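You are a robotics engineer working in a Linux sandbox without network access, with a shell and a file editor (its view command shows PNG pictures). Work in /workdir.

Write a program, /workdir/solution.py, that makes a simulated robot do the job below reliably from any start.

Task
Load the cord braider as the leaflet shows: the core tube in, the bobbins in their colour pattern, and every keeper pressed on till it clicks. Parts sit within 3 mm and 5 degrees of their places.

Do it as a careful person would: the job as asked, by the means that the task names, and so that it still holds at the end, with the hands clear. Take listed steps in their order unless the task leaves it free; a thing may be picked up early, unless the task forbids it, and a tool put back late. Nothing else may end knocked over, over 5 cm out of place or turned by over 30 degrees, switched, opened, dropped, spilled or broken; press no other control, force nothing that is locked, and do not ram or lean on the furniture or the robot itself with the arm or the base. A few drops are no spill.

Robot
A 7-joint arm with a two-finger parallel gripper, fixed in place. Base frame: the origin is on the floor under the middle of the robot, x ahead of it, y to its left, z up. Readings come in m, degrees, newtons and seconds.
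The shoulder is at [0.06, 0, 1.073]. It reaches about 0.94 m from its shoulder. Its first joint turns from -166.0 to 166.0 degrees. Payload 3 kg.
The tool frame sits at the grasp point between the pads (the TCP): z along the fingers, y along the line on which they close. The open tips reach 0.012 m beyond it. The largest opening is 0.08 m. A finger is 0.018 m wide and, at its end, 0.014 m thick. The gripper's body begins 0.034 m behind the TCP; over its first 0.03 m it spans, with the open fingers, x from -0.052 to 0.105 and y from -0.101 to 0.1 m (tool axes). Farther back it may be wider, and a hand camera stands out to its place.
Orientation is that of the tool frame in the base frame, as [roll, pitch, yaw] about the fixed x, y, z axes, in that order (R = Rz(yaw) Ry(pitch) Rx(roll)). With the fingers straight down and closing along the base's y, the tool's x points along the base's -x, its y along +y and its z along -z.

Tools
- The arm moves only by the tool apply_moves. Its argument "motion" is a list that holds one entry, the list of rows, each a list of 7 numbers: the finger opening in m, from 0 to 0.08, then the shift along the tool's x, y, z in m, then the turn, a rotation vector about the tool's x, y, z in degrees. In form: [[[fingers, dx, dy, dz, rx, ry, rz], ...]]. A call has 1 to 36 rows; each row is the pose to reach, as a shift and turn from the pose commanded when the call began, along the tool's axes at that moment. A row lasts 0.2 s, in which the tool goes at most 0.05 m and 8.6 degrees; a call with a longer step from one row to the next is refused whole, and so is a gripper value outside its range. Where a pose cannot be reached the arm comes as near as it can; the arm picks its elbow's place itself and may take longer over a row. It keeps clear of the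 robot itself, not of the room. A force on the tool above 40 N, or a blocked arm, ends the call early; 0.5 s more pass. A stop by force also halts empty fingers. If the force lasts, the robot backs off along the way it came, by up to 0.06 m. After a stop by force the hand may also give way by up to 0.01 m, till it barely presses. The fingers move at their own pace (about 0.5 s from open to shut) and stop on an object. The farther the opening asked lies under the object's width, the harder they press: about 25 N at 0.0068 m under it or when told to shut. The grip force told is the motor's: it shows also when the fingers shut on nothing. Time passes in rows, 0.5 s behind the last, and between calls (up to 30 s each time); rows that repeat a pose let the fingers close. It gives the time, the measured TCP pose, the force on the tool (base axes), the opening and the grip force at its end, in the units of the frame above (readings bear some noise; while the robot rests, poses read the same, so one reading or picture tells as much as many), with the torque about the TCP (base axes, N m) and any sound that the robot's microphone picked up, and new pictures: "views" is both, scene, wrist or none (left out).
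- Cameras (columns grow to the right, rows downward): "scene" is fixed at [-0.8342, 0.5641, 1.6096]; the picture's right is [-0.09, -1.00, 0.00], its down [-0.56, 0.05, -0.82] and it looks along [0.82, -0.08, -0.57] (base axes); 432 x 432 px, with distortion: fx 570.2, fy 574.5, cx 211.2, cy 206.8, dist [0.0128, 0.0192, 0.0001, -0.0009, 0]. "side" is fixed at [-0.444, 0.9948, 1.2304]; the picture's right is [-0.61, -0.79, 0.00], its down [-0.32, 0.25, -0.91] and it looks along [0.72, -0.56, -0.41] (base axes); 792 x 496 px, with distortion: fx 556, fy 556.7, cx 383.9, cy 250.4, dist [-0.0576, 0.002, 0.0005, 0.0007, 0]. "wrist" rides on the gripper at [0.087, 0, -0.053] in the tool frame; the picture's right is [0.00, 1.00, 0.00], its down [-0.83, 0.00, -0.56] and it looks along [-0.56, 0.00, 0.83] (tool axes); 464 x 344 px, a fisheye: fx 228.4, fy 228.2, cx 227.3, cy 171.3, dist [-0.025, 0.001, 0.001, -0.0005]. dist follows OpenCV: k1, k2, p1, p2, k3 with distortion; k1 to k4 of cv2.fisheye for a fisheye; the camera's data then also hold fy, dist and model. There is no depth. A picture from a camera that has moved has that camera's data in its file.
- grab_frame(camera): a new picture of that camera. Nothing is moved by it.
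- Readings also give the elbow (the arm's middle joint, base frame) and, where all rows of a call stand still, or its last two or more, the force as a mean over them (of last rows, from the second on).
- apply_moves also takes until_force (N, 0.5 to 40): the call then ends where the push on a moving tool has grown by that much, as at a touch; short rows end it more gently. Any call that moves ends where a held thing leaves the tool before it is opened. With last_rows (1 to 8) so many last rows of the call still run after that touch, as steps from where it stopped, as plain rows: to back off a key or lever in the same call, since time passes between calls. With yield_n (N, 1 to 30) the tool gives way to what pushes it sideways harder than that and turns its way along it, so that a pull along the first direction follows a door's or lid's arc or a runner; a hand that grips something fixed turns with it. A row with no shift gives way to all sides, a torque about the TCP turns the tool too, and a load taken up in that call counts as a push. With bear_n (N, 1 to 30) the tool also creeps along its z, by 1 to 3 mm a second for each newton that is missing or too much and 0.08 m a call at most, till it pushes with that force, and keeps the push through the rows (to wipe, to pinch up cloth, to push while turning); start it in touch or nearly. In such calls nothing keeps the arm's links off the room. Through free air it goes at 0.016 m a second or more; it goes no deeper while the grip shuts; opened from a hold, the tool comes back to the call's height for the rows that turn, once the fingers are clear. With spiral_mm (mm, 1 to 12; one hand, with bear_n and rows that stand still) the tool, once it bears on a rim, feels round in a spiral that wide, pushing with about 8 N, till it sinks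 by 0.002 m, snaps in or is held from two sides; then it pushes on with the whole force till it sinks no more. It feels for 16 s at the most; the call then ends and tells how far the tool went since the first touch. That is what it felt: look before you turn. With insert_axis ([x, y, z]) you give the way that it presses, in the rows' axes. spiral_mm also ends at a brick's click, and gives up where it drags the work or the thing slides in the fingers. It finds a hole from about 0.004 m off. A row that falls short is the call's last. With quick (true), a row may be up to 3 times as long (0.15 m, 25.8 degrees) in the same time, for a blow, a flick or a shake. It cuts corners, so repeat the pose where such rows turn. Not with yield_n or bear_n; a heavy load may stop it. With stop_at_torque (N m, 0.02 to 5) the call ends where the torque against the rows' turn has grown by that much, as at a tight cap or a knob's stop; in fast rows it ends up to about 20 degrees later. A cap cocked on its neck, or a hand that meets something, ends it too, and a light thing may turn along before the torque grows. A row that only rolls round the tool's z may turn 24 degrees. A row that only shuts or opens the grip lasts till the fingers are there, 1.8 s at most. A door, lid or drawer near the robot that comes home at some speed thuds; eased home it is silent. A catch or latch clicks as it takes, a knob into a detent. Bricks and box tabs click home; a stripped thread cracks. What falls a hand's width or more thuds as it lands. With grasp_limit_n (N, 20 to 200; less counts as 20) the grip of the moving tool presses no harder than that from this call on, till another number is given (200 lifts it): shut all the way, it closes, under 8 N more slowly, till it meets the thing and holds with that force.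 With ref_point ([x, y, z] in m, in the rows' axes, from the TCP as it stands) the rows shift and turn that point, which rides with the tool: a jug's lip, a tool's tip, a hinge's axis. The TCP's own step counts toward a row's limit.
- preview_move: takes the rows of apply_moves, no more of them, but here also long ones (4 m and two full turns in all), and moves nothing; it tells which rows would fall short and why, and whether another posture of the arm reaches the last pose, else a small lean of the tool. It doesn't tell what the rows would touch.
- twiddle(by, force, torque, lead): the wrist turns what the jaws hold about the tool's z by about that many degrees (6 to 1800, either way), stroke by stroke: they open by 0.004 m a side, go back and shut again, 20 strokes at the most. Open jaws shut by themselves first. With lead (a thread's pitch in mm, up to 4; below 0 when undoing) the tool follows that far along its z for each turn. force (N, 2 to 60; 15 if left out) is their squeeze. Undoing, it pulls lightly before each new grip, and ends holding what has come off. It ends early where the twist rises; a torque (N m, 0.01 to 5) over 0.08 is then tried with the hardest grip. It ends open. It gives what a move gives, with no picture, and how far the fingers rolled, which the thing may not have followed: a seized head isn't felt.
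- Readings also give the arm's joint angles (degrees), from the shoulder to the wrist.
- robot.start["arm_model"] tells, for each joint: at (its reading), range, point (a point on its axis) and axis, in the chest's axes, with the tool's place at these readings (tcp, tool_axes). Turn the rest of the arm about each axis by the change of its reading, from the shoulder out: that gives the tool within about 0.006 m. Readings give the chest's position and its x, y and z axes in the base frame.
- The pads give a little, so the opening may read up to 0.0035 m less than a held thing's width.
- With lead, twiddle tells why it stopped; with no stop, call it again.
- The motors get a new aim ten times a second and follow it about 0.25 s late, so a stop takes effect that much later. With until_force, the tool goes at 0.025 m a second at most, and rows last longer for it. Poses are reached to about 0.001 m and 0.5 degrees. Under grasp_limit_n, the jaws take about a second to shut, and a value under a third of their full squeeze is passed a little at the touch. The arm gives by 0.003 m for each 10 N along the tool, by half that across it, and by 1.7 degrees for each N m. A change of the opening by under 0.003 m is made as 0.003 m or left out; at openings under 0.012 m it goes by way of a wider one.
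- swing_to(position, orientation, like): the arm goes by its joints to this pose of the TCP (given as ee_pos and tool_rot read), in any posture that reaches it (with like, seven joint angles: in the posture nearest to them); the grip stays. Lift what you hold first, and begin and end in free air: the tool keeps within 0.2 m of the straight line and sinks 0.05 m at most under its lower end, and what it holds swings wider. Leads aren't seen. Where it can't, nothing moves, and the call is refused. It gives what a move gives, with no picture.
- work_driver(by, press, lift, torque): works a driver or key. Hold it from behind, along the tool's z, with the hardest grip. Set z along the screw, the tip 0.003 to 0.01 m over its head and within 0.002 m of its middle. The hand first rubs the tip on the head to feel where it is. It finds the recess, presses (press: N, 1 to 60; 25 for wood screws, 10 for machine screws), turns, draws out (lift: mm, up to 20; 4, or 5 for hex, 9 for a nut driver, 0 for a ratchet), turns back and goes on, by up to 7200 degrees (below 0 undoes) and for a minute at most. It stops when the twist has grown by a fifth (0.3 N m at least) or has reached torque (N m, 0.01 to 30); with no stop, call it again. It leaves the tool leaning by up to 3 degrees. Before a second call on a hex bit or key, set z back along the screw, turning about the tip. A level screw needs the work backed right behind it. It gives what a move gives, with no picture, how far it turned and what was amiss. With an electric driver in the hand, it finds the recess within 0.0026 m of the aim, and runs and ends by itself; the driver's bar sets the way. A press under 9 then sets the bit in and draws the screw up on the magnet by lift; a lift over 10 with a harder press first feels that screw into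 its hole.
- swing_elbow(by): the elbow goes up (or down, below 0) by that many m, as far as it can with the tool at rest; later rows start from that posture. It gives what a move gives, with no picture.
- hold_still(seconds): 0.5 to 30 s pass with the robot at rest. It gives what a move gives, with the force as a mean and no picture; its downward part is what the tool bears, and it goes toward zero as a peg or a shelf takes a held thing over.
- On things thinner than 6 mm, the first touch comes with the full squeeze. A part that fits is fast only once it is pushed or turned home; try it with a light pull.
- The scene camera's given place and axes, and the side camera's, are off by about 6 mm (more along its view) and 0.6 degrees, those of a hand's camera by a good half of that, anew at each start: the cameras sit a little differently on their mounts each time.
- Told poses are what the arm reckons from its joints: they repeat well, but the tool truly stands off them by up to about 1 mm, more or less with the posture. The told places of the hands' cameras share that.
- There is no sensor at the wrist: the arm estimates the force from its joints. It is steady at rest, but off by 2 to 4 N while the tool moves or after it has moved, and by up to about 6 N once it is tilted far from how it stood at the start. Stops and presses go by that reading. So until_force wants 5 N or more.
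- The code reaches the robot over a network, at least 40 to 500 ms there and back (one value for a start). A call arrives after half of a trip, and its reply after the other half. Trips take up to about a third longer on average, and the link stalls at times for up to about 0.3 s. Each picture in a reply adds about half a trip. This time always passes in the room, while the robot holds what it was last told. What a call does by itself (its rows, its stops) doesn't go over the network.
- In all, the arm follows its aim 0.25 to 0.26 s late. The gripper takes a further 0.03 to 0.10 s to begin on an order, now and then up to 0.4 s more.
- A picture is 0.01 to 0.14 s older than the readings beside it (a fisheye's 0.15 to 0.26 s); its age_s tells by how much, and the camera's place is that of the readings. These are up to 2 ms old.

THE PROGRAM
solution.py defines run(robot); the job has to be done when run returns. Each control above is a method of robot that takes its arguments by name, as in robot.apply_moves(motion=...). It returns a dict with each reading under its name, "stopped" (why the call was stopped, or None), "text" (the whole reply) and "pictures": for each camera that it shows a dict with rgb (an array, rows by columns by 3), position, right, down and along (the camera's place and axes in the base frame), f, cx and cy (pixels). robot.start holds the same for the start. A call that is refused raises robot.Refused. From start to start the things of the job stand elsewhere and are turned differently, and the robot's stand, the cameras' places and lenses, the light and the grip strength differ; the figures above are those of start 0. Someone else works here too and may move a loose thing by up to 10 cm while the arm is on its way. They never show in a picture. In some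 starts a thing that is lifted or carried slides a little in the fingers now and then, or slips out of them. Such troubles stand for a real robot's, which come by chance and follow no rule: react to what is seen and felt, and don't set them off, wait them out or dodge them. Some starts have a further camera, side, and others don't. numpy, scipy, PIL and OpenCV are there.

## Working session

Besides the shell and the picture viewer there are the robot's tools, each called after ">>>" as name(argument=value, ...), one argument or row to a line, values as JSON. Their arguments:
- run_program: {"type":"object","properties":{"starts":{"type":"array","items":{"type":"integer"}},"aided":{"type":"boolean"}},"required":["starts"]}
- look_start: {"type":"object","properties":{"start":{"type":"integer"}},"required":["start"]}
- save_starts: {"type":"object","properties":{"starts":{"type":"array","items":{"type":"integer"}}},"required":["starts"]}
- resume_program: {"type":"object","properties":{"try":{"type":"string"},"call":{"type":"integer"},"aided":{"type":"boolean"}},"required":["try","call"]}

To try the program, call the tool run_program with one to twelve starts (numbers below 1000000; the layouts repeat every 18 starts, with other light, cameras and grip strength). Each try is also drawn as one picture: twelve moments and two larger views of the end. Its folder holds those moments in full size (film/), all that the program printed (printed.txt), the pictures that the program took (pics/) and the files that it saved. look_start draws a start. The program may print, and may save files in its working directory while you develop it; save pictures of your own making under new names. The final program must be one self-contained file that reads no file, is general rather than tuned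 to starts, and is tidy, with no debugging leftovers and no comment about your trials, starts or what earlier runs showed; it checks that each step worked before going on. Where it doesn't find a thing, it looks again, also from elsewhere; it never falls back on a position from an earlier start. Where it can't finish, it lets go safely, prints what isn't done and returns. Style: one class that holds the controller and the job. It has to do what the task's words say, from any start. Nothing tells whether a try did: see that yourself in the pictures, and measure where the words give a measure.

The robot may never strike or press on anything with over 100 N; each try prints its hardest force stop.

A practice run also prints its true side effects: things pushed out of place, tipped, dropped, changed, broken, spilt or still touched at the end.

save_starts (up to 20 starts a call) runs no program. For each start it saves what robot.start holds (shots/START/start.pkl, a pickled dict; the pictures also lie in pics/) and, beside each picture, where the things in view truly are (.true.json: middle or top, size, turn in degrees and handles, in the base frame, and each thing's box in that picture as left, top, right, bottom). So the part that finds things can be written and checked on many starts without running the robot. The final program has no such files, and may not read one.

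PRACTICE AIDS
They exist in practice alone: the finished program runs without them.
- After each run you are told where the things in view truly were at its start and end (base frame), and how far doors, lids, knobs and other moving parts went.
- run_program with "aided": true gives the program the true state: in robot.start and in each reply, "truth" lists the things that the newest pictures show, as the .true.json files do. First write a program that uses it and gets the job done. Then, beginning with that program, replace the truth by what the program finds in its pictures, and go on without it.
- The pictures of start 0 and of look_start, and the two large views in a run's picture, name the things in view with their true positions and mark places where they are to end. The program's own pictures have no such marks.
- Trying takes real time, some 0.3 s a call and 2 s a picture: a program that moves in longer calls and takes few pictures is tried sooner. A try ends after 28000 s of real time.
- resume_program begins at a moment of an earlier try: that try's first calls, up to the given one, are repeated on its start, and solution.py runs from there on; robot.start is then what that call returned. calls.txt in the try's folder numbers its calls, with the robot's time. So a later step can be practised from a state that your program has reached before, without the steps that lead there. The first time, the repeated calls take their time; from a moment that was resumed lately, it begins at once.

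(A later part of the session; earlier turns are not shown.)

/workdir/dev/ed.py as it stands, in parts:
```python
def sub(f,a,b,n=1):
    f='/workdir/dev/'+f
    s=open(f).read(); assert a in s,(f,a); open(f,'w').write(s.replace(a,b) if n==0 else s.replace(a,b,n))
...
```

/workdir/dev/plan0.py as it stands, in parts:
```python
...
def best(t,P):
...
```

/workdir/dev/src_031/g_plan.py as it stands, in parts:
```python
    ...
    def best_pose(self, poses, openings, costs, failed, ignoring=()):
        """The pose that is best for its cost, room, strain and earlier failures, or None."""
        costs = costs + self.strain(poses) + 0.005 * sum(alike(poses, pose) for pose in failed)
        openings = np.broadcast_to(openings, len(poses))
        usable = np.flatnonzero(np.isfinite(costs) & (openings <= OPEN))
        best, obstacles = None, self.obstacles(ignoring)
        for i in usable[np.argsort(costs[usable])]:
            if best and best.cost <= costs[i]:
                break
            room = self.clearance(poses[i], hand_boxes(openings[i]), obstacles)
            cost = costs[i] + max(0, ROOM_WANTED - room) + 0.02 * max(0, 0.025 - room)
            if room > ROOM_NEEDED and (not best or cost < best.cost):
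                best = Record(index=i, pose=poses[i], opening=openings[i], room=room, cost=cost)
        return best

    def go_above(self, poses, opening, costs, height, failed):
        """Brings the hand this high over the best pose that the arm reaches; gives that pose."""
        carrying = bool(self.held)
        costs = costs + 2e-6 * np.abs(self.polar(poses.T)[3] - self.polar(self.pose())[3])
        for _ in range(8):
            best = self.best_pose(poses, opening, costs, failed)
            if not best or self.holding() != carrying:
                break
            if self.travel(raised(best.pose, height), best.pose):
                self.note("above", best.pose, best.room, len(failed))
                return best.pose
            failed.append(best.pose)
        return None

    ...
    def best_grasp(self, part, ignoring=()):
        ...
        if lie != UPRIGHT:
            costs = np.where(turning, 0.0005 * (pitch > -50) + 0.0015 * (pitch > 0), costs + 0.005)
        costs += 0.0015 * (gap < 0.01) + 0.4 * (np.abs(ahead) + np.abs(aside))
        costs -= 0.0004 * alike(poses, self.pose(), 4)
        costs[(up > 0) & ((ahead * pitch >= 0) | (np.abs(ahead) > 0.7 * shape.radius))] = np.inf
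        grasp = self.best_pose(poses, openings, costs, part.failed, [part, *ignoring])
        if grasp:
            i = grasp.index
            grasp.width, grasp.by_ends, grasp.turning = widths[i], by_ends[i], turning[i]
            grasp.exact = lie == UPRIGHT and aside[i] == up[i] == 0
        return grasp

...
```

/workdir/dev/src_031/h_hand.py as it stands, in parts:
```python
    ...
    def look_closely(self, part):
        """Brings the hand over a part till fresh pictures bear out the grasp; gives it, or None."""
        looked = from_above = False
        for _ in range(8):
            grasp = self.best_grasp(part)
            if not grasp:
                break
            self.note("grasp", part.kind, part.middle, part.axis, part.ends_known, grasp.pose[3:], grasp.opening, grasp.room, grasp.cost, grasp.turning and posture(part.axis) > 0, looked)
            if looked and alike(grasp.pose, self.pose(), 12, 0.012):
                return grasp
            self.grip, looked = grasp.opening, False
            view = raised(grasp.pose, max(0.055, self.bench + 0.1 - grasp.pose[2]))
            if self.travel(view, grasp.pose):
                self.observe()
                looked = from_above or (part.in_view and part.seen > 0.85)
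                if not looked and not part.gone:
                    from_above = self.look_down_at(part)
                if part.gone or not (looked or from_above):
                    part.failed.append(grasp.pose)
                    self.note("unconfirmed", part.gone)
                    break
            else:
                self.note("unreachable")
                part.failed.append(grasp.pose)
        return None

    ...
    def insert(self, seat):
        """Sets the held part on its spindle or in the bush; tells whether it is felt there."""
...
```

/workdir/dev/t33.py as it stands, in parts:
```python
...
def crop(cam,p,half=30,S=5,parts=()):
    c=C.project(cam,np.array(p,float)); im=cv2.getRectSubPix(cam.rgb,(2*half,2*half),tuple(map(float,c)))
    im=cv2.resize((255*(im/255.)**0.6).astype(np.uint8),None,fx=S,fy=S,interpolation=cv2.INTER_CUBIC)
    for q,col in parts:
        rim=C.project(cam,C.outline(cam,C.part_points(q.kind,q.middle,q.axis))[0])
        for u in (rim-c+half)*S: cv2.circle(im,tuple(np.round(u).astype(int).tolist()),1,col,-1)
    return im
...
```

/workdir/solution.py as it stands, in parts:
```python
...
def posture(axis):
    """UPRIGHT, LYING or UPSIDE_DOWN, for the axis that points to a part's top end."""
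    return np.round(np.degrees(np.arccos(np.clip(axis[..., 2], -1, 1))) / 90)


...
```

```bash
cd /workdir/dev; cat > /tmp/e.py <<'E'
import sys; sys.path.insert(0,'/workdir/dev')
from ed import *
sub('src/g_plan.py','opening=openings[i], room=room, cost=cost)','opening=openings[i], cost=cost)')
sub('src/g_plan.py','best.pose, best.room, len(failed))','best.pose, best.cost, len(failed))')
sub('src/g_plan.py','grasp.width, grasp.by_ends, grasp.turning = widths[i], by_ends[i], turning[i]','grasp.width, grasp.by_ends = widths[i], by_ends[i]')
sub('src/h_hand.py','grasp.opening, grasp.room, grasp.cost, grasp.turning and posture(part.axis) > 0, looked)','grasp.opening, 0, grasp.cost, False, looked)')
E
python3 /tmp/e.py; cd ..; sh dev/build.sh final; grep -n "\.room\|\.turning\|self\.note" solution.py; cp solution.py dev/final_v1.py; md5sum solution.py
```

```text
1555 dev/core.py
51dd3df288bec5197898d2d7caa183e3  solution.py
```

>>> run_program(
  starts=[94,95,96,98,99,100,101,102,103,104,105,106],
)

```text
start 94: the program ran to its end; ended at 1062 s after 536 calls; force stops 0; side effects: none; picture: runs/032_start94/film.png
truly, at the start (base frame, m): red bobbin middle [0.272, 0.565, 0.766], turned 92.0 degrees; gold bobbin middle [0.38, 0.632, 0.766], turned 117.0 degrees; red bobbin middle [0.248, 0.33, 0.766], turned 101.0 degrees; white bobbin middle [0.315, 0.499, 0.766], turned 33.0 degrees; red bobbin middle [0.426, 0.591, 0.766], turned 109.0 degrees; red bobbin middle [0.215, 0.431, 0.766], turned -95.0 degrees; gold bobbin middle [0.284, 0.407, 0.766], turned 76.0 degrees; red bobbin middle [0.142, 0.648, 0.766], turned 141.0 degrees; brass core tube middle [0.744, 0.157, 0.775], turned -45.0 degrees; bobbin keeper middle [0.666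, 0.154, 0.748], turned -88.0 degrees; bobbin keeper middle [0.564, 0.174, 0.748], turned 39.0 degrees; bobbin keeper middle [0.837, 0.243, 0.748], turned -2.0 degrees; bobbin keeper middle [0.588, 0.451, 0.748], turned 57.0 degrees; bobbin keeper middle [0.578, 0.122, 0.748], turned 115.0 degrees; bobbin keeper middle [0.714, 0.21, 0.748], turned -44.0 degrees; bobbin keeper middle [0.321, 0.231, 0.748], turned 85.0 degrees
truly, at the end (base frame, m): red bobbin middle [0.368, 0.254, 0.822], turned 50.0 degrees; gold bobbin middle [0.368, 0.407, 0.822], turned 107.0 degrees; red bobbin middle [0.519, 0.407, 0.822], turned 84.0 degrees; white bobbin middle [0.505, 0.33, 0.822], turned 6.0 degrees; red bobbin middle [0.38, 0.331, 0.822], turned 98.0 degrees; red bobbin middle [0.444, 0.394, 0.822], turned -119.0 degrees; gold bobbin middle [0.443, 0.268, 0.822], turned 48.0 degrees; red bobbin middle [0.519, 0.254, 0.822], turned 63.0 degrees; brass core tube middle [0.443, 0.331, 0.793], turned -67.0 degrees; bobbin keeper middle [0.38, 0.33, 0.858], turned -69.0 degrees; bobbin keeper middle [0.443, 0.393, 0.858], turned 67.0 degrees; bobbin keeper middle [0.506, 0.33, 0.858], turned 3.0 degrees; bobbin keeper middle [0.519, 0.255, 0.858], turned 46.0 degrees; bobbin keeper middle [0.368, 0.406, 0.858], turned 155.0 degrees; bobbin keeper middle [0.368, 0.255, 0.858], turned -23.0 degrees; bobbin keeper middle [0.443, 0.267, 0.858], turned 77.0 degrees
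The braider is loaded.

start 95: the program ran to its end; ended at 770 s after 461 calls; force stops 0; side effects: none; picture: runs/032_start95/film.png
truly, at the start (base frame, m): red bobbin middle [0.334, 0.652, 0.766], turned 63.0 degrees; gold bobbin middle [0.156, 0.654, 0.766], turned -23.0 degrees; red bobbin middle [-0.011, 0.615, 0.766], turned 19.0 degrees; white bobbin middle [0.164, 0.82, 0.766], turned 3.0 degrees; red bobbin middle [0.284, 0.683, 0.766], turned -49.0 degrees; red bobbin middle [0.131, 0.559, 0.766], turned -8.0 degrees; gold bobbin middle [0.259, 0.306, 0.766], turned -77.0 degrees; red bobbin middle [-0.083, 0.726, 0.766], turned 43.0 degrees; brass core tube middle [0.602, 0.298, 0.775], turned -45.0 degrees; bobbin keeper middle [0.467, 0.389, 0.748], turned -159.0 degrees; bobbin keeper middle [0.359, 0.278, 0.748], turned -143.0 degrees; bobbin keeper middle [0.533, 0.391, 0.748], turned -103.0 degrees; bobbin keeper middle [0.518, 0.224, 0.748], turned 39.0 degrees; bobbin keeper middle [0.294, 0.263, 0.748], turned -54.0 degrees; bobbin keeper middle [0.465, 0.28, 0.748], turned 26.0 degrees; bobbin keeper middle [0.779, 0.389, 0.748], turned 45.0 degrees
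truly, at the end (base frame, m): red bobbin middle [0.377, 0.548, 0.822], turned 58.0 degrees; gold bobbin middle [0.301, 0.409, 0.822], turned -45.0 degrees; red bobbin middle [0.227, 0.396, 0.822], turned 10.0 degrees; white bobbin middle [0.365, 0.472, 0.822], turned -24.0 degrees; red bobbin middle [0.239, 0.472, 0.822], turned -51.0 degrees; red bobbin middle [0.302, 0.534, 0.822], turned -11.0 degrees; gold bobbin middle [0.226, 0.548, 0.822], turned -60.0 degrees; red bobbin middle [0.378, 0.395, 0.822], turned 0.0 degrees; brass core tube middle [0.302, 0.472, 0.793], turned -2.0 degrees; bobbin keeper middle [0.378, 0.547, 0.858], turned -144.0 degrees; bobbin keeper middle [0.226, 0.547, 0.858], turned -112.0 degrees; bobbin keeper middle [0.302, 0.409, 0.858], turned -80.0 degrees; bobbin keeper middle [0.378, 0.396, 0.858], turned 64.0 degrees; bobbin keeper middle [0.239, 0.472, 0.858], turned -33.0 degrees; bobbin keeper middle [0.226, 0.396, 0.858], turned 56.0 degrees; bobbin keeper middle [0.365, 0.472, 0.858], turned 64.0 degrees
The braider is loaded.

start 96: the program ran to its end; ended at 690 s after 450 calls; force stops 0; side effects: none; picture: runs/032_start96/film.png
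truly, at the start (base frame, m): red bobbin middle [0.568, 0.556, 0.766], turned 148.0 degrees; gold bobbin middle [0.66, 0.449, 0.766], turned 12.0 degrees; red bobbin middle [0.699, 0.389, 0.766], turned -84.0 degrees; white bobbin middle [0.776, 0.338, 0.766], turned 63.0 degrees; red bobbin middle [0.566, 0.375, 0.766], turned -8.0 degrees; red bobbin middle [0.422, 0.21, 0.766], turned -109.0 degrees; gold bobbin middle [0.493, 0.285, 0.766], turned -49.0 degrees; red bobbin middle [0.726, 0.274, 0.766], turned -67.0 degrees; brass core tube middle [0.687, -0.215, 0.775], turned -90.0 degrees; bobbin keeper middle [0.444, -0.191, 0.748], turned -70.0 degrees; bobbin keeper middle [0.485, -0.04, 0.748], turned 139.0 degrees; bobbin keeper middle [0.719, -0.253, 0.748], turned 61.0 degrees; bobbin keeper middle [0.68, -0.159, 0.748], turned -151.0 degrees; bobbin keeper middle [0.484, 0.027, 0.748], turned -96.0 degrees; bobbin keeper middle [0.733, -0.03, 0.748], turned 118.0 degrees; bobbin keeper middle [0.662, -0.075, 0.748], turned 108.0 degrees
truly, at the end (base frame, m): red bobbin middle [0.597, 0.013, 0.822], turned 121.0 degrees; gold bobbin middle [0.553, 0.076, 0.822], turned -15.0 degrees; red bobbin middle [0.49, 0.12, 0.822], turned -74.0 degrees; white bobbin middle [0.642, 0.075, 0.822], turned 45.0 degrees; red bobbin middle [0.553, 0.164, 0.822], turned -26.0 degrees; red bobbin middle [0.704, 0.12, 0.822], turned -128.0 degrees; gold bobbin middle [0.597, 0.227, 0.822], turned -60.0 degrees; red bobbin middle [0.642, 0.164, 0.822], turned -58.0 degrees; brass core tube middle [0.597, 0.12, 0.793], turned -43.0 degrees; bobbin keeper middle [0.552, 0.075, 0.858], turned -35.0 degrees; bobbin keeper middle [0.642, 0.164, 0.858], turned 159.0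 degrees; bobbin keeper middle [0.597, 0.013, 0.858], turned 84.0 degrees; bobbin keeper middle [0.49, 0.12, 0.858], turned -121.0 degrees; bobbin keeper middle [0.642, 0.075, 0.858], turned -92.0 degrees; bobbin keeper middle [0.597, 0.227, 0.858], turned 143.0 degrees; bobbin keeper middle [0.552, 0.164, 0.858], turned 133.0 degrees
The braider is loaded.

start 98: the program ran to its end; ended at 783 s after 453 calls; force stops 0; side effects: none; picture: runs/032_start98/film.png
truly, at the start (base frame, m): red bobbin middle [0.637, 0.384, 0.766], turned 57.0 degrees; gold bobbin middle [0.504, 0.212, 0.766], turned 33.0 degrees; red bobbin middle [0.471, 0.339, 0.766], turned -179.0 degrees; white bobbin middle [0.801, 0.313, 0.766], turned 31.0 degrees; red bobbin middle [0.554, 0.309, 0.766], turned 135.0 degrees; red bobbin middle [0.784, 0.138, 0.766], turned -62.0 degrees; gold bobbin middle [0.657, 0.479, 0.766], turned -158.0 degrees; red bobbin middle [0.623, 0.262, 0.766], turned -143.0 degrees; brass core tube middle [0.687, -0.265, 0.775], turned -90.0 degrees; bobbin keeper middle [0.506, -0.064, 0.748], turned -63.0 degrees; bobbin keeper middle [0.537, -0.297, 0.748], turned 148.0 degrees; bobbin keeper middle [0.559, -0.125, 0.748], turned -67.0 degrees; bobbin keeper middle [0.595, -0.246, 0.748], turned 150.0 degrees; bobbin keeper middle [0.803, 0.014, 0.748], turned -13.0 degrees; bobbin keeper middle [0.47, -0.318, 0.748], turned 141.0 degrees; bobbin keeper middle [0.497, -0.131, 0.748], turned -135.0 degrees
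truly, at the end (base frame, m): red bobbin middle [0.597, -0.037, 0.822], turned 43.0 degrees; gold bobbin middle [0.598, 0.177, 0.822], turned 29.0 degrees; red bobbin middle [0.489, 0.07, 0.822], turned 151.0 degrees; white bobbin middle [0.641, 0.026, 0.822], turned 13.0 degrees; red bobbin middle [0.553, 0.114, 0.822], turned 116.0 degrees; red bobbin middle [0.641, 0.115, 0.822], turned -61.0 degrees; gold bobbin middle [0.552, 0.026, 0.822], turned 165.0 degrees; red bobbin middle [0.704, 0.07, 0.822], turned -160.0 degrees; brass core tube middle [0.597, 0.07, 0.793], turned -39.0 degrees; bobbin keeper middle [0.704, 0.07, 0.858], turned -58.0 degrees; bobbin keeper middle [0.597, -0.037, 0.858], turned 177.0 degrees; bobbin keeper middle [0.642, 0.115, 0.858], turned -41.0 degrees; bobbin keeper middle [0.552, 0.025, 0.858], turned 176.0 degrees; bobbin keeper middle [0.597, 0.177, 0.858], turned 3.0 degrees; bobbin keeper middle [0.642, 0.025, 0.858], turned -178.0 degrees; bobbin keeper middle [0.552, 0.115, 0.858], turned -105.0 degrees
The braider is loaded.

start 99: the program ran to its end; ended at 1017 s after 510 calls; force stops 0; side effects: none; picture: runs/032_start99/film.png
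truly, at the start (base frame, m): red bobbin middle [0.234, 0.756, 0.766], turned -122.0 degrees; gold bobbin middle [0.327, 0.763, 0.766], turned 68.0 degrees; red bobbin middle [0.065, 0.702, 0.766], turned 156.0 degrees; white bobbin middle [0.203, 0.616, 0.766], turned -36.0 degrees; red bobbin middle [0.145, 0.691, 0.766], turned -161.0 degrees; red bobbin middle [0.453, 0.591, 0.766], turned -139.0 degrees; gold bobbin middle [0.238, 0.413, 0.766], turned 152.0 degrees; red bobbin middle [0.357, 0.614, 0.766], turned 126.0 degrees; brass core tube middle [0.708, 0.263, 0.775], turned -45.0 degrees; bobbin keeper middle [0.639, 0.371, 0.748], turned 76.0 degrees; bobbin keeper middle [0.31, 0.305, 0.748], turned -139.0 degrees; bobbin keeper middle [0.782, 0.131, 0.748], turned 154.0 degrees; bobbin keeper middle [0.549, 0.132, 0.748], turned -111.0 degrees; bobbin keeper middle [0.571, 0.222, 0.748], turned -83.0 degrees; bobbin keeper middle [0.546, 0.297, 0.748], turned 98.0 degrees; bobbin keeper middle [0.692, 0.091, 0.748], turned 88.0 degrees
truly, at the end (base frame, m): 
The braider is loaded.

start 100: the program ran to its end; ended at 662 s after 439 calls; force stops 0; side effects: none; picture: runs/032_start100/film.png
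truly, at the start (base frame, m): red bobbin middle [0.013, 0.713, 0.766], turned 15.0 degrees; gold bobbin middle [0.36, 0.73, 0.766], turned 23.0 degrees; red bobbin middle [0.221, 0.664, 0.766], turned -134.0 degrees; white bobbin middle [0.211, 0.814, 0.766], turned -153.0 degrees; red bobbin middle [0.122, 0.574, 0.766], turned -119.0 degrees; red bobbin middle [0.154, 0.504, 0.766], turned 102.0 degrees; gold bobbin middle [0.09, 0.783, 0.766], turned -144.0 degrees; red bobbin middle [0.205, 0.571, 0.766], turned -48.0 degrees; brass core tube middle [0.673, 0.298, 0.775], turned -45.0 degrees; bobbin keeper middle [0.467, 0.31, 0.748], turned -116.0 degrees; bobbin keeper middle [0.382, 0.306, 0.748], turned 112.0 degrees; bobbin keeper middle [0.774, 0.387, 0.748], turned -125.0 degrees; bobbin keeper middle [0.325, 0.295, 0.748], turned -93.0 degrees; bobbin keeper middle [0.577, 0.489, 0.748], turned 16.0 degrees; bobbin keeper middle [0.507, 0.328, 0.748], turned -130.0 degrees; bobbin keeper middle [0.333, 0.681, 0.748], turned 84.0 degrees
truly, at the end (base frame, m): red bobbin middle [0.448, 0.395, 0.822], turned -13.0 degrees; gold bobbin middle [0.296, 0.547, 0.822], turned 23.0 degrees; red bobbin middle [0.31, 0.472, 0.822], turned -148.0 degrees; white bobbin middle [0.435, 0.471, 0.822], turned 164.0 degrees; red bobbin middle [0.297, 0.395, 0.822], turned -117.0 degrees; red bobbin middle [0.373, 0.534, 0.822], turned 107.0 degrees; gold bobbin middle [0.373, 0.409, 0.822], turned -179.0 degrees; red bobbin middle [0.449, 0.547, 0.822], turned -48.0 degrees; brass core tube middle [0.372, 0.472, 0.793], turned -55.0 degrees; bobbin keeper middle [0.297, 0.396, 0.858], turned -95.0 degrees; bobbin keeper middle [0.448, 0.547, 0.858], turned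 124.0 degrees; bobbin keeper middle [0.436, 0.472, 0.858], turned -88.0 degrees; bobbin keeper middle [0.373, 0.535, 0.858], turned -83.0 degrees; bobbin keeper middle [0.373, 0.409, 0.858], turned 27.0 degrees; bobbin keeper middle [0.31, 0.472, 0.858], turned -101.0 degrees; bobbin keeper middle [0.448, 0.396, 0.858], turned 61.0 degrees
The braider is loaded.

start 101: the program ran to its end; ended at 867 s after 475 calls; force stops 0; side effects: none; picture: runs/032_start101/film.png
truly, at the start (base frame, m): red bobbin middle [0.265, 0.419, 0.766], turned -99.0 degrees; gold bobbin middle [0.269, 0.533, 0.766], turned 129.0 degrees; red bobbin middle [0.213, 0.458, 0.766], turned -128.0 degrees; white bobbin middle [0.292, 0.33, 0.766], turned 110.0 degrees; red bobbin middle [0.137, 0.726, 0.766], turned -29.0 degrees; red bobbin middle [0.389, 0.766, 0.766], turned -56.0 degrees; gold bobbin middle [0.418, 0.595, 0.766], turned 0.0 degrees; red bobbin middle [0.305, 0.678, 0.766], turned -82.0 degrees; brass core tube middle [0.744, 0.228, 0.775], turned -45.0 degrees; bobbin keeper middle [0.576, 0.203, 0.748], turned -162.0 degrees; bobbin keeper middle [0.674, 0.174, 0.748], turned 86.0 degrees; bobbin keeper middle [0.751, 0.315, 0.748], turned -52.0 degrees; bobbin keeper middle [0.341, 0.288, 0.748], turned -12.0 degrees; bobbin keeper middle [0.456, 0.221, 0.748], turned -169.0 degrees; bobbin keeper middle [0.469, 0.153, 0.748], turned -125.0 degrees; bobbin keeper middle [0.625, 0.491, 0.748], turned -126.0 degrees
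truly, at the end (base frame, m): red bobbin middle [0.519, 0.477, 0.822], turned -78.0 degrees; gold bobbin middle [0.443, 0.338, 0.822], turned 101.0 degrees; red bobbin middle [0.443, 0.463, 0.822], turned -145.0 degrees; white bobbin middle [0.506, 0.4, 0.822], turned 98.0 degrees; red bobbin middle [0.367, 0.325, 0.822], turned -86.0 degrees; red bobbin middle [0.519, 0.325, 0.822], turned -74.0 degrees; gold bobbin middle [0.367, 0.476, 0.822], turned -2.0 degrees; red bobbin middle [0.38, 0.401, 0.822], turned -102.0 degrees; brass core tube middle [0.444, 0.401, 0.793], turned -47.0 degrees; bobbin keeper middle [0.38, 0.401, 0.858], turned -131.0 degrees; bobbin keeper middle [0.519, 0.325, 0.858], turned 105.0 degrees; bobbin keeper middle [0.443, 0.338, 0.858], turned -36.0 degrees; bobbin keeper middle [0.506, 0.401, 0.858], turned 13.0 degrees; bobbin keeper middle [0.519, 0.477, 0.858], turned -152.0 degrees; bobbin keeper middle [0.368, 0.325, 0.858], turned -99.0 degrees; bobbin keeper middle [0.443, 0.464, 0.858], turned -118.0 degrees
The braider is loaded.

start 102: the program ran to its end; ended at 894 s after 522 calls; force stops 0; side effects: none; picture: runs/032_start102/film.png
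truly, at the start (base frame, m): red bobbin middle [0.169, 0.687, 0.766], turned -46.0 degrees; gold bobbin middle [0.078, 0.665, 0.766], turned 120.0 degrees; red bobbin middle [0.137, 0.599, 0.766], turned -23.0 degrees; white bobbin middle [0.301, 0.721, 0.766], turned 97.0 degrees; red bobbin middle [0.396, 0.802, 0.766], turned 14.0 degrees; red bobbin middle [0.098, 0.738, 0.766], turned -27.0 degrees; gold bobbin middle [0.384, 0.696, 0.766], turned 35.0 degrees; red bobbin middle [0.249, 0.843, 0.766], turned 31.0 degrees; brass core tube middle [0.708, 0.334, 0.775], turned -45.0 degrees; bobbin keeper middle [0.348, 0.337, 0.748], turned 36.0 degrees; bobbin keeper middle [0.284, 0.406, 0.748], turned -39.0 degrees; bobbin keeper middle [0.744, 0.389, 0.748], turned -11.0 degrees; bobbin keeper middle [0.576, 0.564, 0.748], turned 172.0 degrees; bobbin keeper middle [0.774, 0.297, 0.748], turned -71.0 degrees; bobbin keeper middle [0.647, 0.358, 0.748], turned -63.0 degrees; bobbin keeper middle [0.639, 0.56, 0.748], turned -3.0 degrees
truly, at the end (base frame, m): red bobbin middle [0.407, 0.57, 0.822], turned -44.0 degrees; gold bobbin middle [0.332, 0.584, 0.822], turned 94.0 degrees; red bobbin middle [0.484, 0.582, 0.822], turned -52.0 degrees; white bobbin middle [0.471, 0.507, 0.822], turned 76.0 degrees; red bobbin middle [0.484, 0.432, 0.822], turned 77.0 degrees; red bobbin middle [0.345, 0.507, 0.822], turned -73.0 degrees; gold bobbin middle [0.408, 0.444, 0.822], turned 117.0 degrees; red bobbin middle [0.332, 0.431, 0.822], turned 90.0 degrees; brass core tube middle [0.408, 0.508, 0.793], turned -55.0 degrees; bobbin keeper middle [0.408, 0.57, 0.858], turned 45.0 degrees; bobbin keeper middle [0.332, 0.583, 0.858], turned 32.0 degrees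; bobbin keeper middle [0.332, 0.431, 0.858], turned 12.0 degrees; bobbin keeper middle [0.483, 0.583, 0.858], turned 161.0 degrees; bobbin keeper middle [0.408, 0.444, 0.858], turned -41.0 degrees; bobbin keeper middle [0.345, 0.507, 0.858], turned -37.0 degrees; bobbin keeper middle [0.471, 0.507, 0.858], turned 8.0 degrees
The braider is loaded.

start 103: the program ran to its end; ended at 748 s after 456 calls; force stops 0; side effects: none; picture: runs/032_start103/film.png
truly, at the start (base frame, m): red bobbin middle [0.079, 0.641, 0.766], turned 47.0 degrees; gold bobbin middle [0.325, 0.694, 0.766], turned 157.0 degrees; red bobbin middle [0.097, 0.48, 0.766], turned -73.0 degrees; white bobbin middle [0.256, 0.658, 0.766], turned -95.0 degrees; red bobbin middle [0.129, 0.561, 0.766], turned -75.0 degrees; red bobbin middle [0.031, 0.591, 0.766], turned -164.0 degrees; gold bobbin middle [0.144, 0.806, 0.766], turned -160.0 degrees; red bobbin middle [0.191, 0.629, 0.766], turned -128.0 degrees; brass core tube middle [0.602, 0.298, 0.775], turned -45.0 degrees; bobbin keeper middle [0.503, 0.211, 0.748], turned -128.0 degrees; bobbin keeper middle [0.412, 0.259, 0.748], turned -11.0 degrees; bobbin keeper middle [0.299, 0.292, 0.748], turned -30.0 degrees; bobbin keeper middle [0.129, 0.428, 0.748], turned -60.0 degrees; bobbin keeper middle [0.503, 0.285, 0.748], turned 65.0 degrees; bobbin keeper middle [0.6, 0.226, 0.748], turned 172.0 degrees; bobbin keeper middle [0.48, 0.42, 0.748], turned 72.0 degrees
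truly, at the end (base frame, m): red bobbin middle [0.226, 0.396, 0.822], turned 26.0 degrees; gold bobbin middle [0.226, 0.548, 0.822], turned 161.0 degrees; red bobbin middle [0.239, 0.471, 0.822], turned -93.0 degrees; white bobbin middle [0.365, 0.472, 0.822], turned -113.0 degrees; red bobbin middle [0.302, 0.534, 0.822], turned -73.0 degrees; red bobbin middle [0.377, 0.396, 0.822], turned 170.0 degrees; gold bobbin middle [0.302, 0.409, 0.822], turned 164.0 degrees; red bobbin middle [0.378, 0.547, 0.822], turned -147.0 degrees; brass core tube middle [0.302, 0.472, 0.793], turned -1.0 degrees; bobbin keeper middle [0.378, 0.396, 0.858], turned -102.0 degrees; bobbin keeper middle [0.226, 0.396, 0.858], turned 19.0 degrees; bobbin keeper middle [0.302, 0.535, 0.858], turned -16.0 degrees; bobbin keeper middle [0.378, 0.547, 0.858], turned -80.0 degrees; bobbin keeper middle [0.302, 0.409, 0.858], turned 93.0 degrees; bobbin keeper middle [0.365, 0.472, 0.858], turned -153.0 degrees; bobbin keeper middle [0.226, 0.547, 0.858], turned 100.0 degrees
The braider is loaded.

start 104: the program ran to its end; ended at 894 s after 485 calls; force stops 0; side effects: none; picture: runs/032_start104/film.png
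truly, at the start (base frame, m): red bobbin middle [0.723, -0.106, 0.766], turned 70.0 degrees; gold bobbin middle [0.669, -0.216, 0.766], turned -49.0 degrees; red bobbin middle [0.459, -0.063, 0.766], turned 141.0 degrees; white bobbin middle [0.568, 0.018, 0.766], turned -100.0 degrees; red bobbin middle [0.698, 0.197, 0.766], turned 141.0 degrees; red bobbin middle [0.803, -0.136, 0.766], turned -113.0 degrees; gold bobbin middle [0.839, -0.007, 0.766], turned 115.0 degrees; red bobbin middle [0.69, -0.045, 0.766], turned -7.0 degrees; brass core tube middle [0.298, -0.532, 0.775], turned -135.0 degrees; bobbin keeper middle [0.478, -0.405, 0.748], turned 147.0 degrees; bobbin keeper middle [0.54, -0.449, 0.748], turned 175.0 degrees; bobbin keeper middle [0.289, -0.381, 0.748], turned -122.0 degrees; bobbin keeper middle [0.173, -0.325, 0.748], turned 12.0 degrees; bobbin keeper middle [0.368, -0.109, 0.748], turned 20.0 degrees; bobbin keeper middle [0.292, -0.203, 0.748], turned -79.0 degrees; bobbin keeper middle [0.198, -0.534, 0.748], turned 169.0 degrees
truly, at the end (base frame, m): red bobbin middle [0.534, -0.231, 0.822], turned 54.0 degrees; gold bobbin middle [0.547, -0.155, 0.822], turned -46.0 degrees; red bobbin middle [0.547, -0.308, 0.822], turned 142.0 degrees; white bobbin middle [0.471, -0.294, 0.822], turned -138.0 degrees; red bobbin middle [0.396, -0.307, 0.822], turned 98.0 degrees; red bobbin middle [0.395, -0.155, 0.822], turned -108.0 degrees; gold bobbin middle [0.409, -0.231, 0.822], turned 81.0 degrees; red bobbin middle [0.472, -0.169, 0.822], turned -24.0 degrees; brass core tube middle [0.472, -0.232, 0.793], turned -53.0 degrees; bobbin keeper middle [0.547, -0.307, 0.858], turned 159.0 degrees; bobbin keeper middle [0.472,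 -0.168, 0.858], turned -159.0 degrees; bobbin keeper middle [0.396, -0.156, 0.858], turned -88.0 degrees; bobbin keeper middle [0.409, -0.231, 0.858], turned 46.0 degrees; bobbin keeper middle [0.472, -0.294, 0.858], turned 15.0 degrees; bobbin keeper middle [0.535, -0.231, 0.858], turned -64.0 degrees; bobbin keeper middle [0.396, -0.307, 0.858], turned -163.0 degrees
The braider is loaded.

start 105: the program ran to its end; ended at 717 s after 457 calls; force stops 0; side effects: none; picture: runs/032_start105/film.png
truly, at the start (base frame, m): red bobbin middle [0.194, 0.332, 0.766], turned 168.0 degrees; gold bobbin middle [0.395, 0.574, 0.766], turned 110.0 degrees; red bobbin middle [0.114, 0.547, 0.766], turned -126.0 degrees; white bobbin middle [0.23, 0.62, 0.766], turned 52.0 degrees; red bobbin middle [0.354, 0.481, 0.766], turned 83.0 degrees; red bobbin middle [0.004, 0.646, 0.766], turned 59.0 degrees; gold bobbin middle [-0.007, 0.515, 0.766], turned -164.0 degrees; red bobbin middle [0.573, 0.309, 0.766], turned -160.0 degrees; brass core tube middle [0.673, 0.157, 0.775], turned -45.0 degrees; bobbin keeper middle [0.533, 0.26, 0.748], turned -126.0 degrees; bobbin keeper middle [0.562, -0.035, 0.748], turned 141.0 degrees; bobbin keeper middle [0.53, 0.089, 0.748], turned 46.0 degrees; bobbin keeper middle [0.575, 0.042, 0.748], turned 13.0 degrees; bobbin keeper middle [0.48, 0.094, 0.748], turned 121.0 degrees; bobbin keeper middle [0.668, 0.289, 0.748], turned -91.0 degrees; bobbin keeper middle [0.472, 0.501, 0.748], turned 38.0 degrees
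truly, at the end (base frame, m): red bobbin middle [0.449, 0.406, 0.822], turned 167.0 degrees; gold bobbin middle [0.296, 0.406, 0.822], turned 111.0 degrees; red bobbin middle [0.31, 0.33, 0.822], turned -156.0 degrees; white bobbin middle [0.436, 0.33, 0.822], turned 19.0 degrees; red bobbin middle [0.448, 0.254, 0.822], turned 41.0 degrees; red bobbin middle [0.296, 0.255, 0.822], turned -8.0 degrees; gold bobbin middle [0.372, 0.267, 0.822], turned 140.0 degrees; red bobbin middle [0.372, 0.393, 0.822], turned -155.0 degrees; brass core tube middle [0.373, 0.33, 0.793], turned -43.0 degrees; bobbin keeper middle [0.448, 0.406, 0.858], turned -109.0 degrees; bobbin keeper middle [0.436, 0.33, 0.858], turned -174.0 degrees; bobbin keeper middle [0.297, 0.255, 0.858], turned 83.0 degrees; bobbin keeper middle [0.448, 0.255, 0.858], turned 44.0 degrees; bobbin keeper middle [0.31, 0.33, 0.858], turned 161.0 degrees; bobbin keeper middle [0.373, 0.267, 0.858], turned -76.0 degrees; bobbin keeper middle [0.297, 0.406, 0.858], turned 47.0 degrees
The braider is loaded.

start 106: the program ran to its end; ended at 791 s after 485 calls; force stops 0; side effects: none; picture: runs/032_start106/film.png
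truly, at the start (base frame, m): red bobbin middle [0.599, 0.528, 0.766], turned 122.0 degrees; gold bobbin middle [0.518, 0.398, 0.766], turned -126.0 degrees; red bobbin middle [0.517, 0.591, 0.766], turned 156.0 degrees; white bobbin middle [0.766, 0.452, 0.766], turned -73.0 degrees; red bobbin middle [0.602, 0.659, 0.766], turned -150.0 degrees; red bobbin middle [0.736, 0.566, 0.766], turned -107.0 degrees; gold bobbin middle [0.725, 0.377, 0.766], turned 6.0 degrees; red bobbin middle [0.678, 0.464, 0.766], turned 141.0 degrees; brass core tube middle [0.737, -0.115, 0.775], turned -90.0 degrees; bobbin keeper middle [0.738, 0.017, 0.748], turned -78.0 degrees; bobbin keeper middle [0.553, -0.094, 0.748], turned -155.0 degrees; bobbin keeper middle [0.623, -0.156, 0.748], turned -12.0 degrees; bobbin keeper middle [0.808, -0.16, 0.748], turned -150.0 degrees; bobbin keeper middle [0.577, -0.009, 0.748], turned -45.0 degrees; bobbin keeper middle [0.681, 0.006, 0.748], turned -123.0 degrees; bobbin keeper middle [0.529, 0.089, 0.748], turned 56.0 degrees
truly, at the end (base frame, m): red bobbin middle [0.692, 0.264, 0.822], turned 115.0 degrees; gold bobbin middle [0.603, 0.175, 0.822], turned -148.0 degrees; red bobbin middle [0.603, 0.264, 0.822], turned 132.0 degrees; white bobbin middle [0.692, 0.176, 0.822], turned -86.0 degrees; red bobbin middle [0.54, 0.219, 0.822], turned -105.0 degrees; red bobbin middle [0.647, 0.113, 0.822], turned 144.0 degrees; gold bobbin middle [0.647, 0.327, 0.822], turned 5.0 degrees; red bobbin middle [0.755, 0.22, 0.822], turned 121.0 degrees; brass core tube middle [0.647, 0.22, 0.793], turned -16.0 degrees; bobbin keeper middle [0.647, 0.327, 0.858], turned -55.0 degrees; bobbin keeper middle [0.54, 0.22, 0.858], turned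 -123.0 degrees; bobbin keeper middle [0.602, 0.175, 0.858], turned 22.0 degrees; bobbin keeper middle [0.692, 0.175, 0.858], turned -122.0 degrees; bobbin keeper middle [0.603, 0.264, 0.858], turned -13.0 degrees; bobbin keeper middle [0.692, 0.264, 0.858], turned -106.0 degrees; bobbin keeper middle [0.754, 0.22, 0.858], turned 62.0 degrees
The braider is loaded.
```

```bash
cd /workdir && ls runs | tail -20 && ls runs/032_start99 runs/032_start99/film && ls runs/032_start99/pics | tail -12 && cat runs/032_start99/printed.txt && tail -25 runs/032_start99/calls.txt && md5sum solution.py
```

```text
031_start82
031_start88
031_start89
031_start90
031_start91
031_start92
031_start93
031_start97
032_start100
032_start101
032_start102
032_start103
032_start104
032_start105
032_start106
032_start94
032_start95
032_start96
032_start98
032_start99
runs/032_start99:
calls.txt
film
film.png
pics
printed.txt
solution.py

runs/032_start99/film:
00_0s.png
01_38s.png
02_79s.png
03_122s.png
04_175s.png
05_247s.png
06_309s.png
07_433s.png
08_614s.png
09_760s.png
10_890s.png
11_1017s.png
472_wrist.json
472_wrist.png
480_wrist.json
480_wrist.png
504_wrist.json
504_wrist.png
512_wrist.json
512_wrist.png
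533_wrist.json
533_wrist.png
541_wrist.json
541_wrist.png
The braider is loaded.
486 976.2 s apply_moves
487 976.8 s grab_frame
488 978.4 s apply_moves
489 979.9 s apply_moves
490 981.2 s apply_moves
491 984.5 s apply_moves
492 985.9 s apply_moves
493 987.6 s apply_moves
494 988.9 s apply_moves
495 989.4 s preview_move
496 991.6 s apply_moves
497 992.9 s apply_moves
498 994.3 s apply_moves
499 995.8 s apply_moves
500 998.7 s apply_moves
501 1000.6 s apply_moves
502 1002.2 s apply_moves
503 1004.0 s apply_moves
504 1005.7 s apply_moves
505 1007.5 s apply_moves
506 1009.2 s apply_moves
507 1011.0 s apply_moves
508 1013.0 s apply_moves
509 1014.5 s apply_moves
510 1016.5 s apply_moves
51dd3df288bec5197898d2d7caa183e3  solution.py
```

View /workdir/runs/032_start99/film.png

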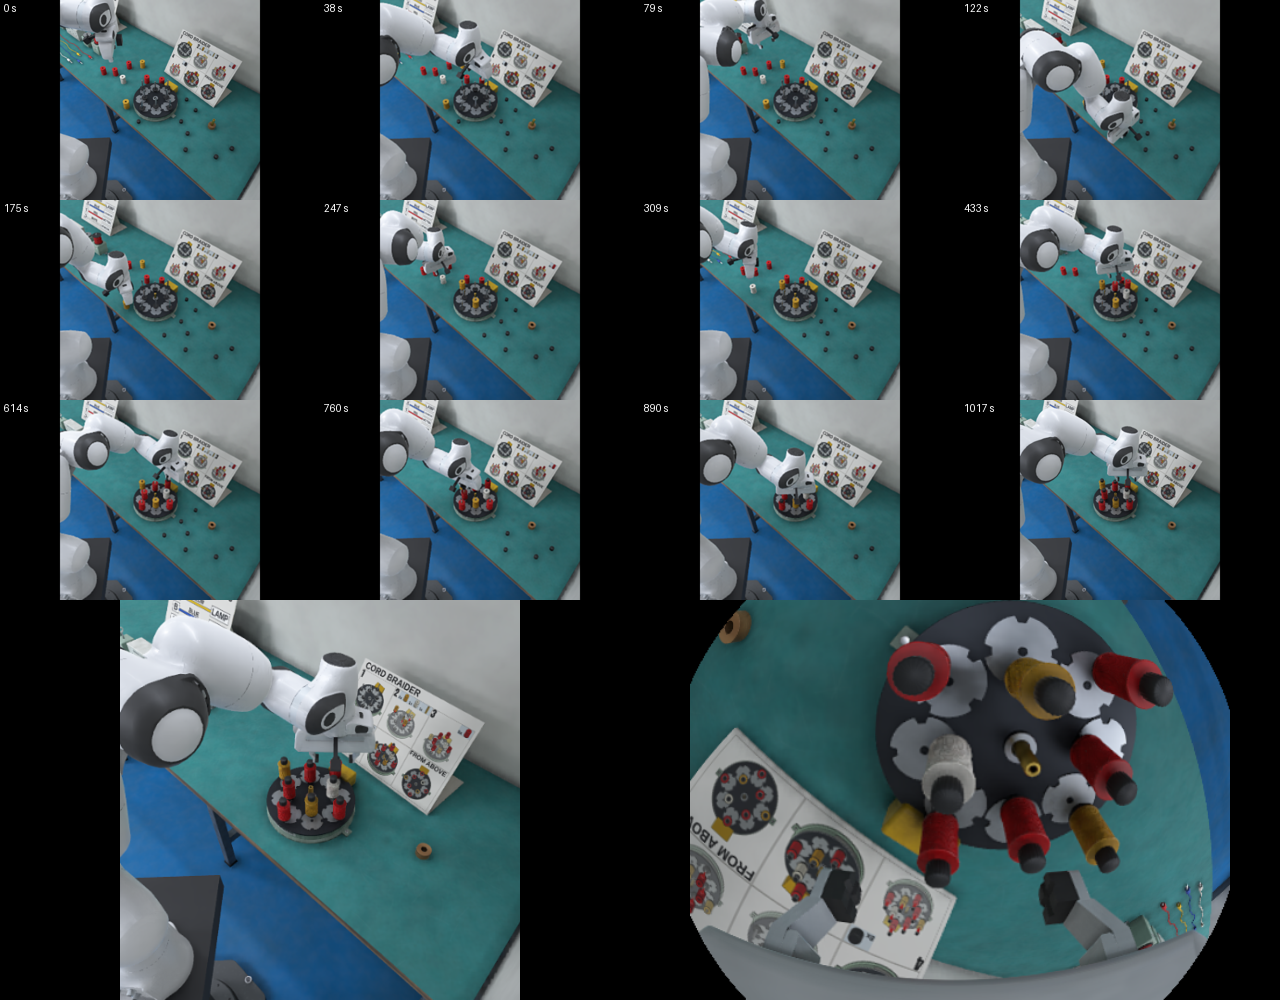

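```bash
cd /workdir && python3 - <<'E'
from PIL import Image
import glob,os
runs=sorted(glob.glob('runs/032_start*'),key=lambda s:int(s.split('start')[1]))
W,H=540,400
sheet=Image.new('RGB',(W*3,H*4))
from PIL import ImageDraw
for i,r in enumerate(runs):
    im=Image.open(r+'/film.png').convert('RGB')
    c=im.crop((690,600,1230,1000))
    ImageDraw.Draw(c).text((5,5),r.split('start')[1],fill=(255,255,0))
    sheet.paste(c,((i%3)*W,(i//3)*H))
sheet.save('dev/end032.png')
print(sheet.size)
E
for r in runs/032_start*; do echo $r $(wc -l < $r/calls.txt) $(tail -1 $r/calls.txt) "|" $(cat $r/printed.txt); done; head -5 runs/032_start99/calls.txt; cut -d' ' -f4- runs/032_start99/calls.txt | sort | uniq -c
```

```text
(1620, 1600)
runs/032_start100 439 439 662.1 s apply_moves | The braider is loaded.
runs/032_start101 475 475 867.2 s apply_moves | The braider is loaded.
runs/032_start102 522 522 894.3 s apply_moves | The braider is loaded.
runs/032_start103 456 456 747.8 s apply_moves | The braider is loaded.
runs/032_start104 485 485 894.1 s apply_moves | The braider is loaded.
runs/032_start105 457 457 716.9 s apply_moves | The braider is loaded.
runs/032_start106 485 485 791.1 s apply_moves | The braider is loaded.
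runs/032_start94 536 536 1061.3 s apply_moves | The braider is loaded.
runs/032_start95 461 461 770.2 s apply_moves | The braider is loaded.
runs/032_start96 450 450 690.2 s apply_moves | The braider is loaded.
runs/032_start98 453 453 783.3 s apply_moves | The braider is loaded.
runs/032_start99 510 510 1016.5 s apply_moves | The braider is loaded.
1 2.6 s apply_moves
2 3.1 s grab_frame
3 5.8 s apply_moves
4 6.2 s grab_frame
5 8.4 s apply_moves
    380 apply_moves
     66 grab_frame
     63 preview_move
      1 swing_elbow
```

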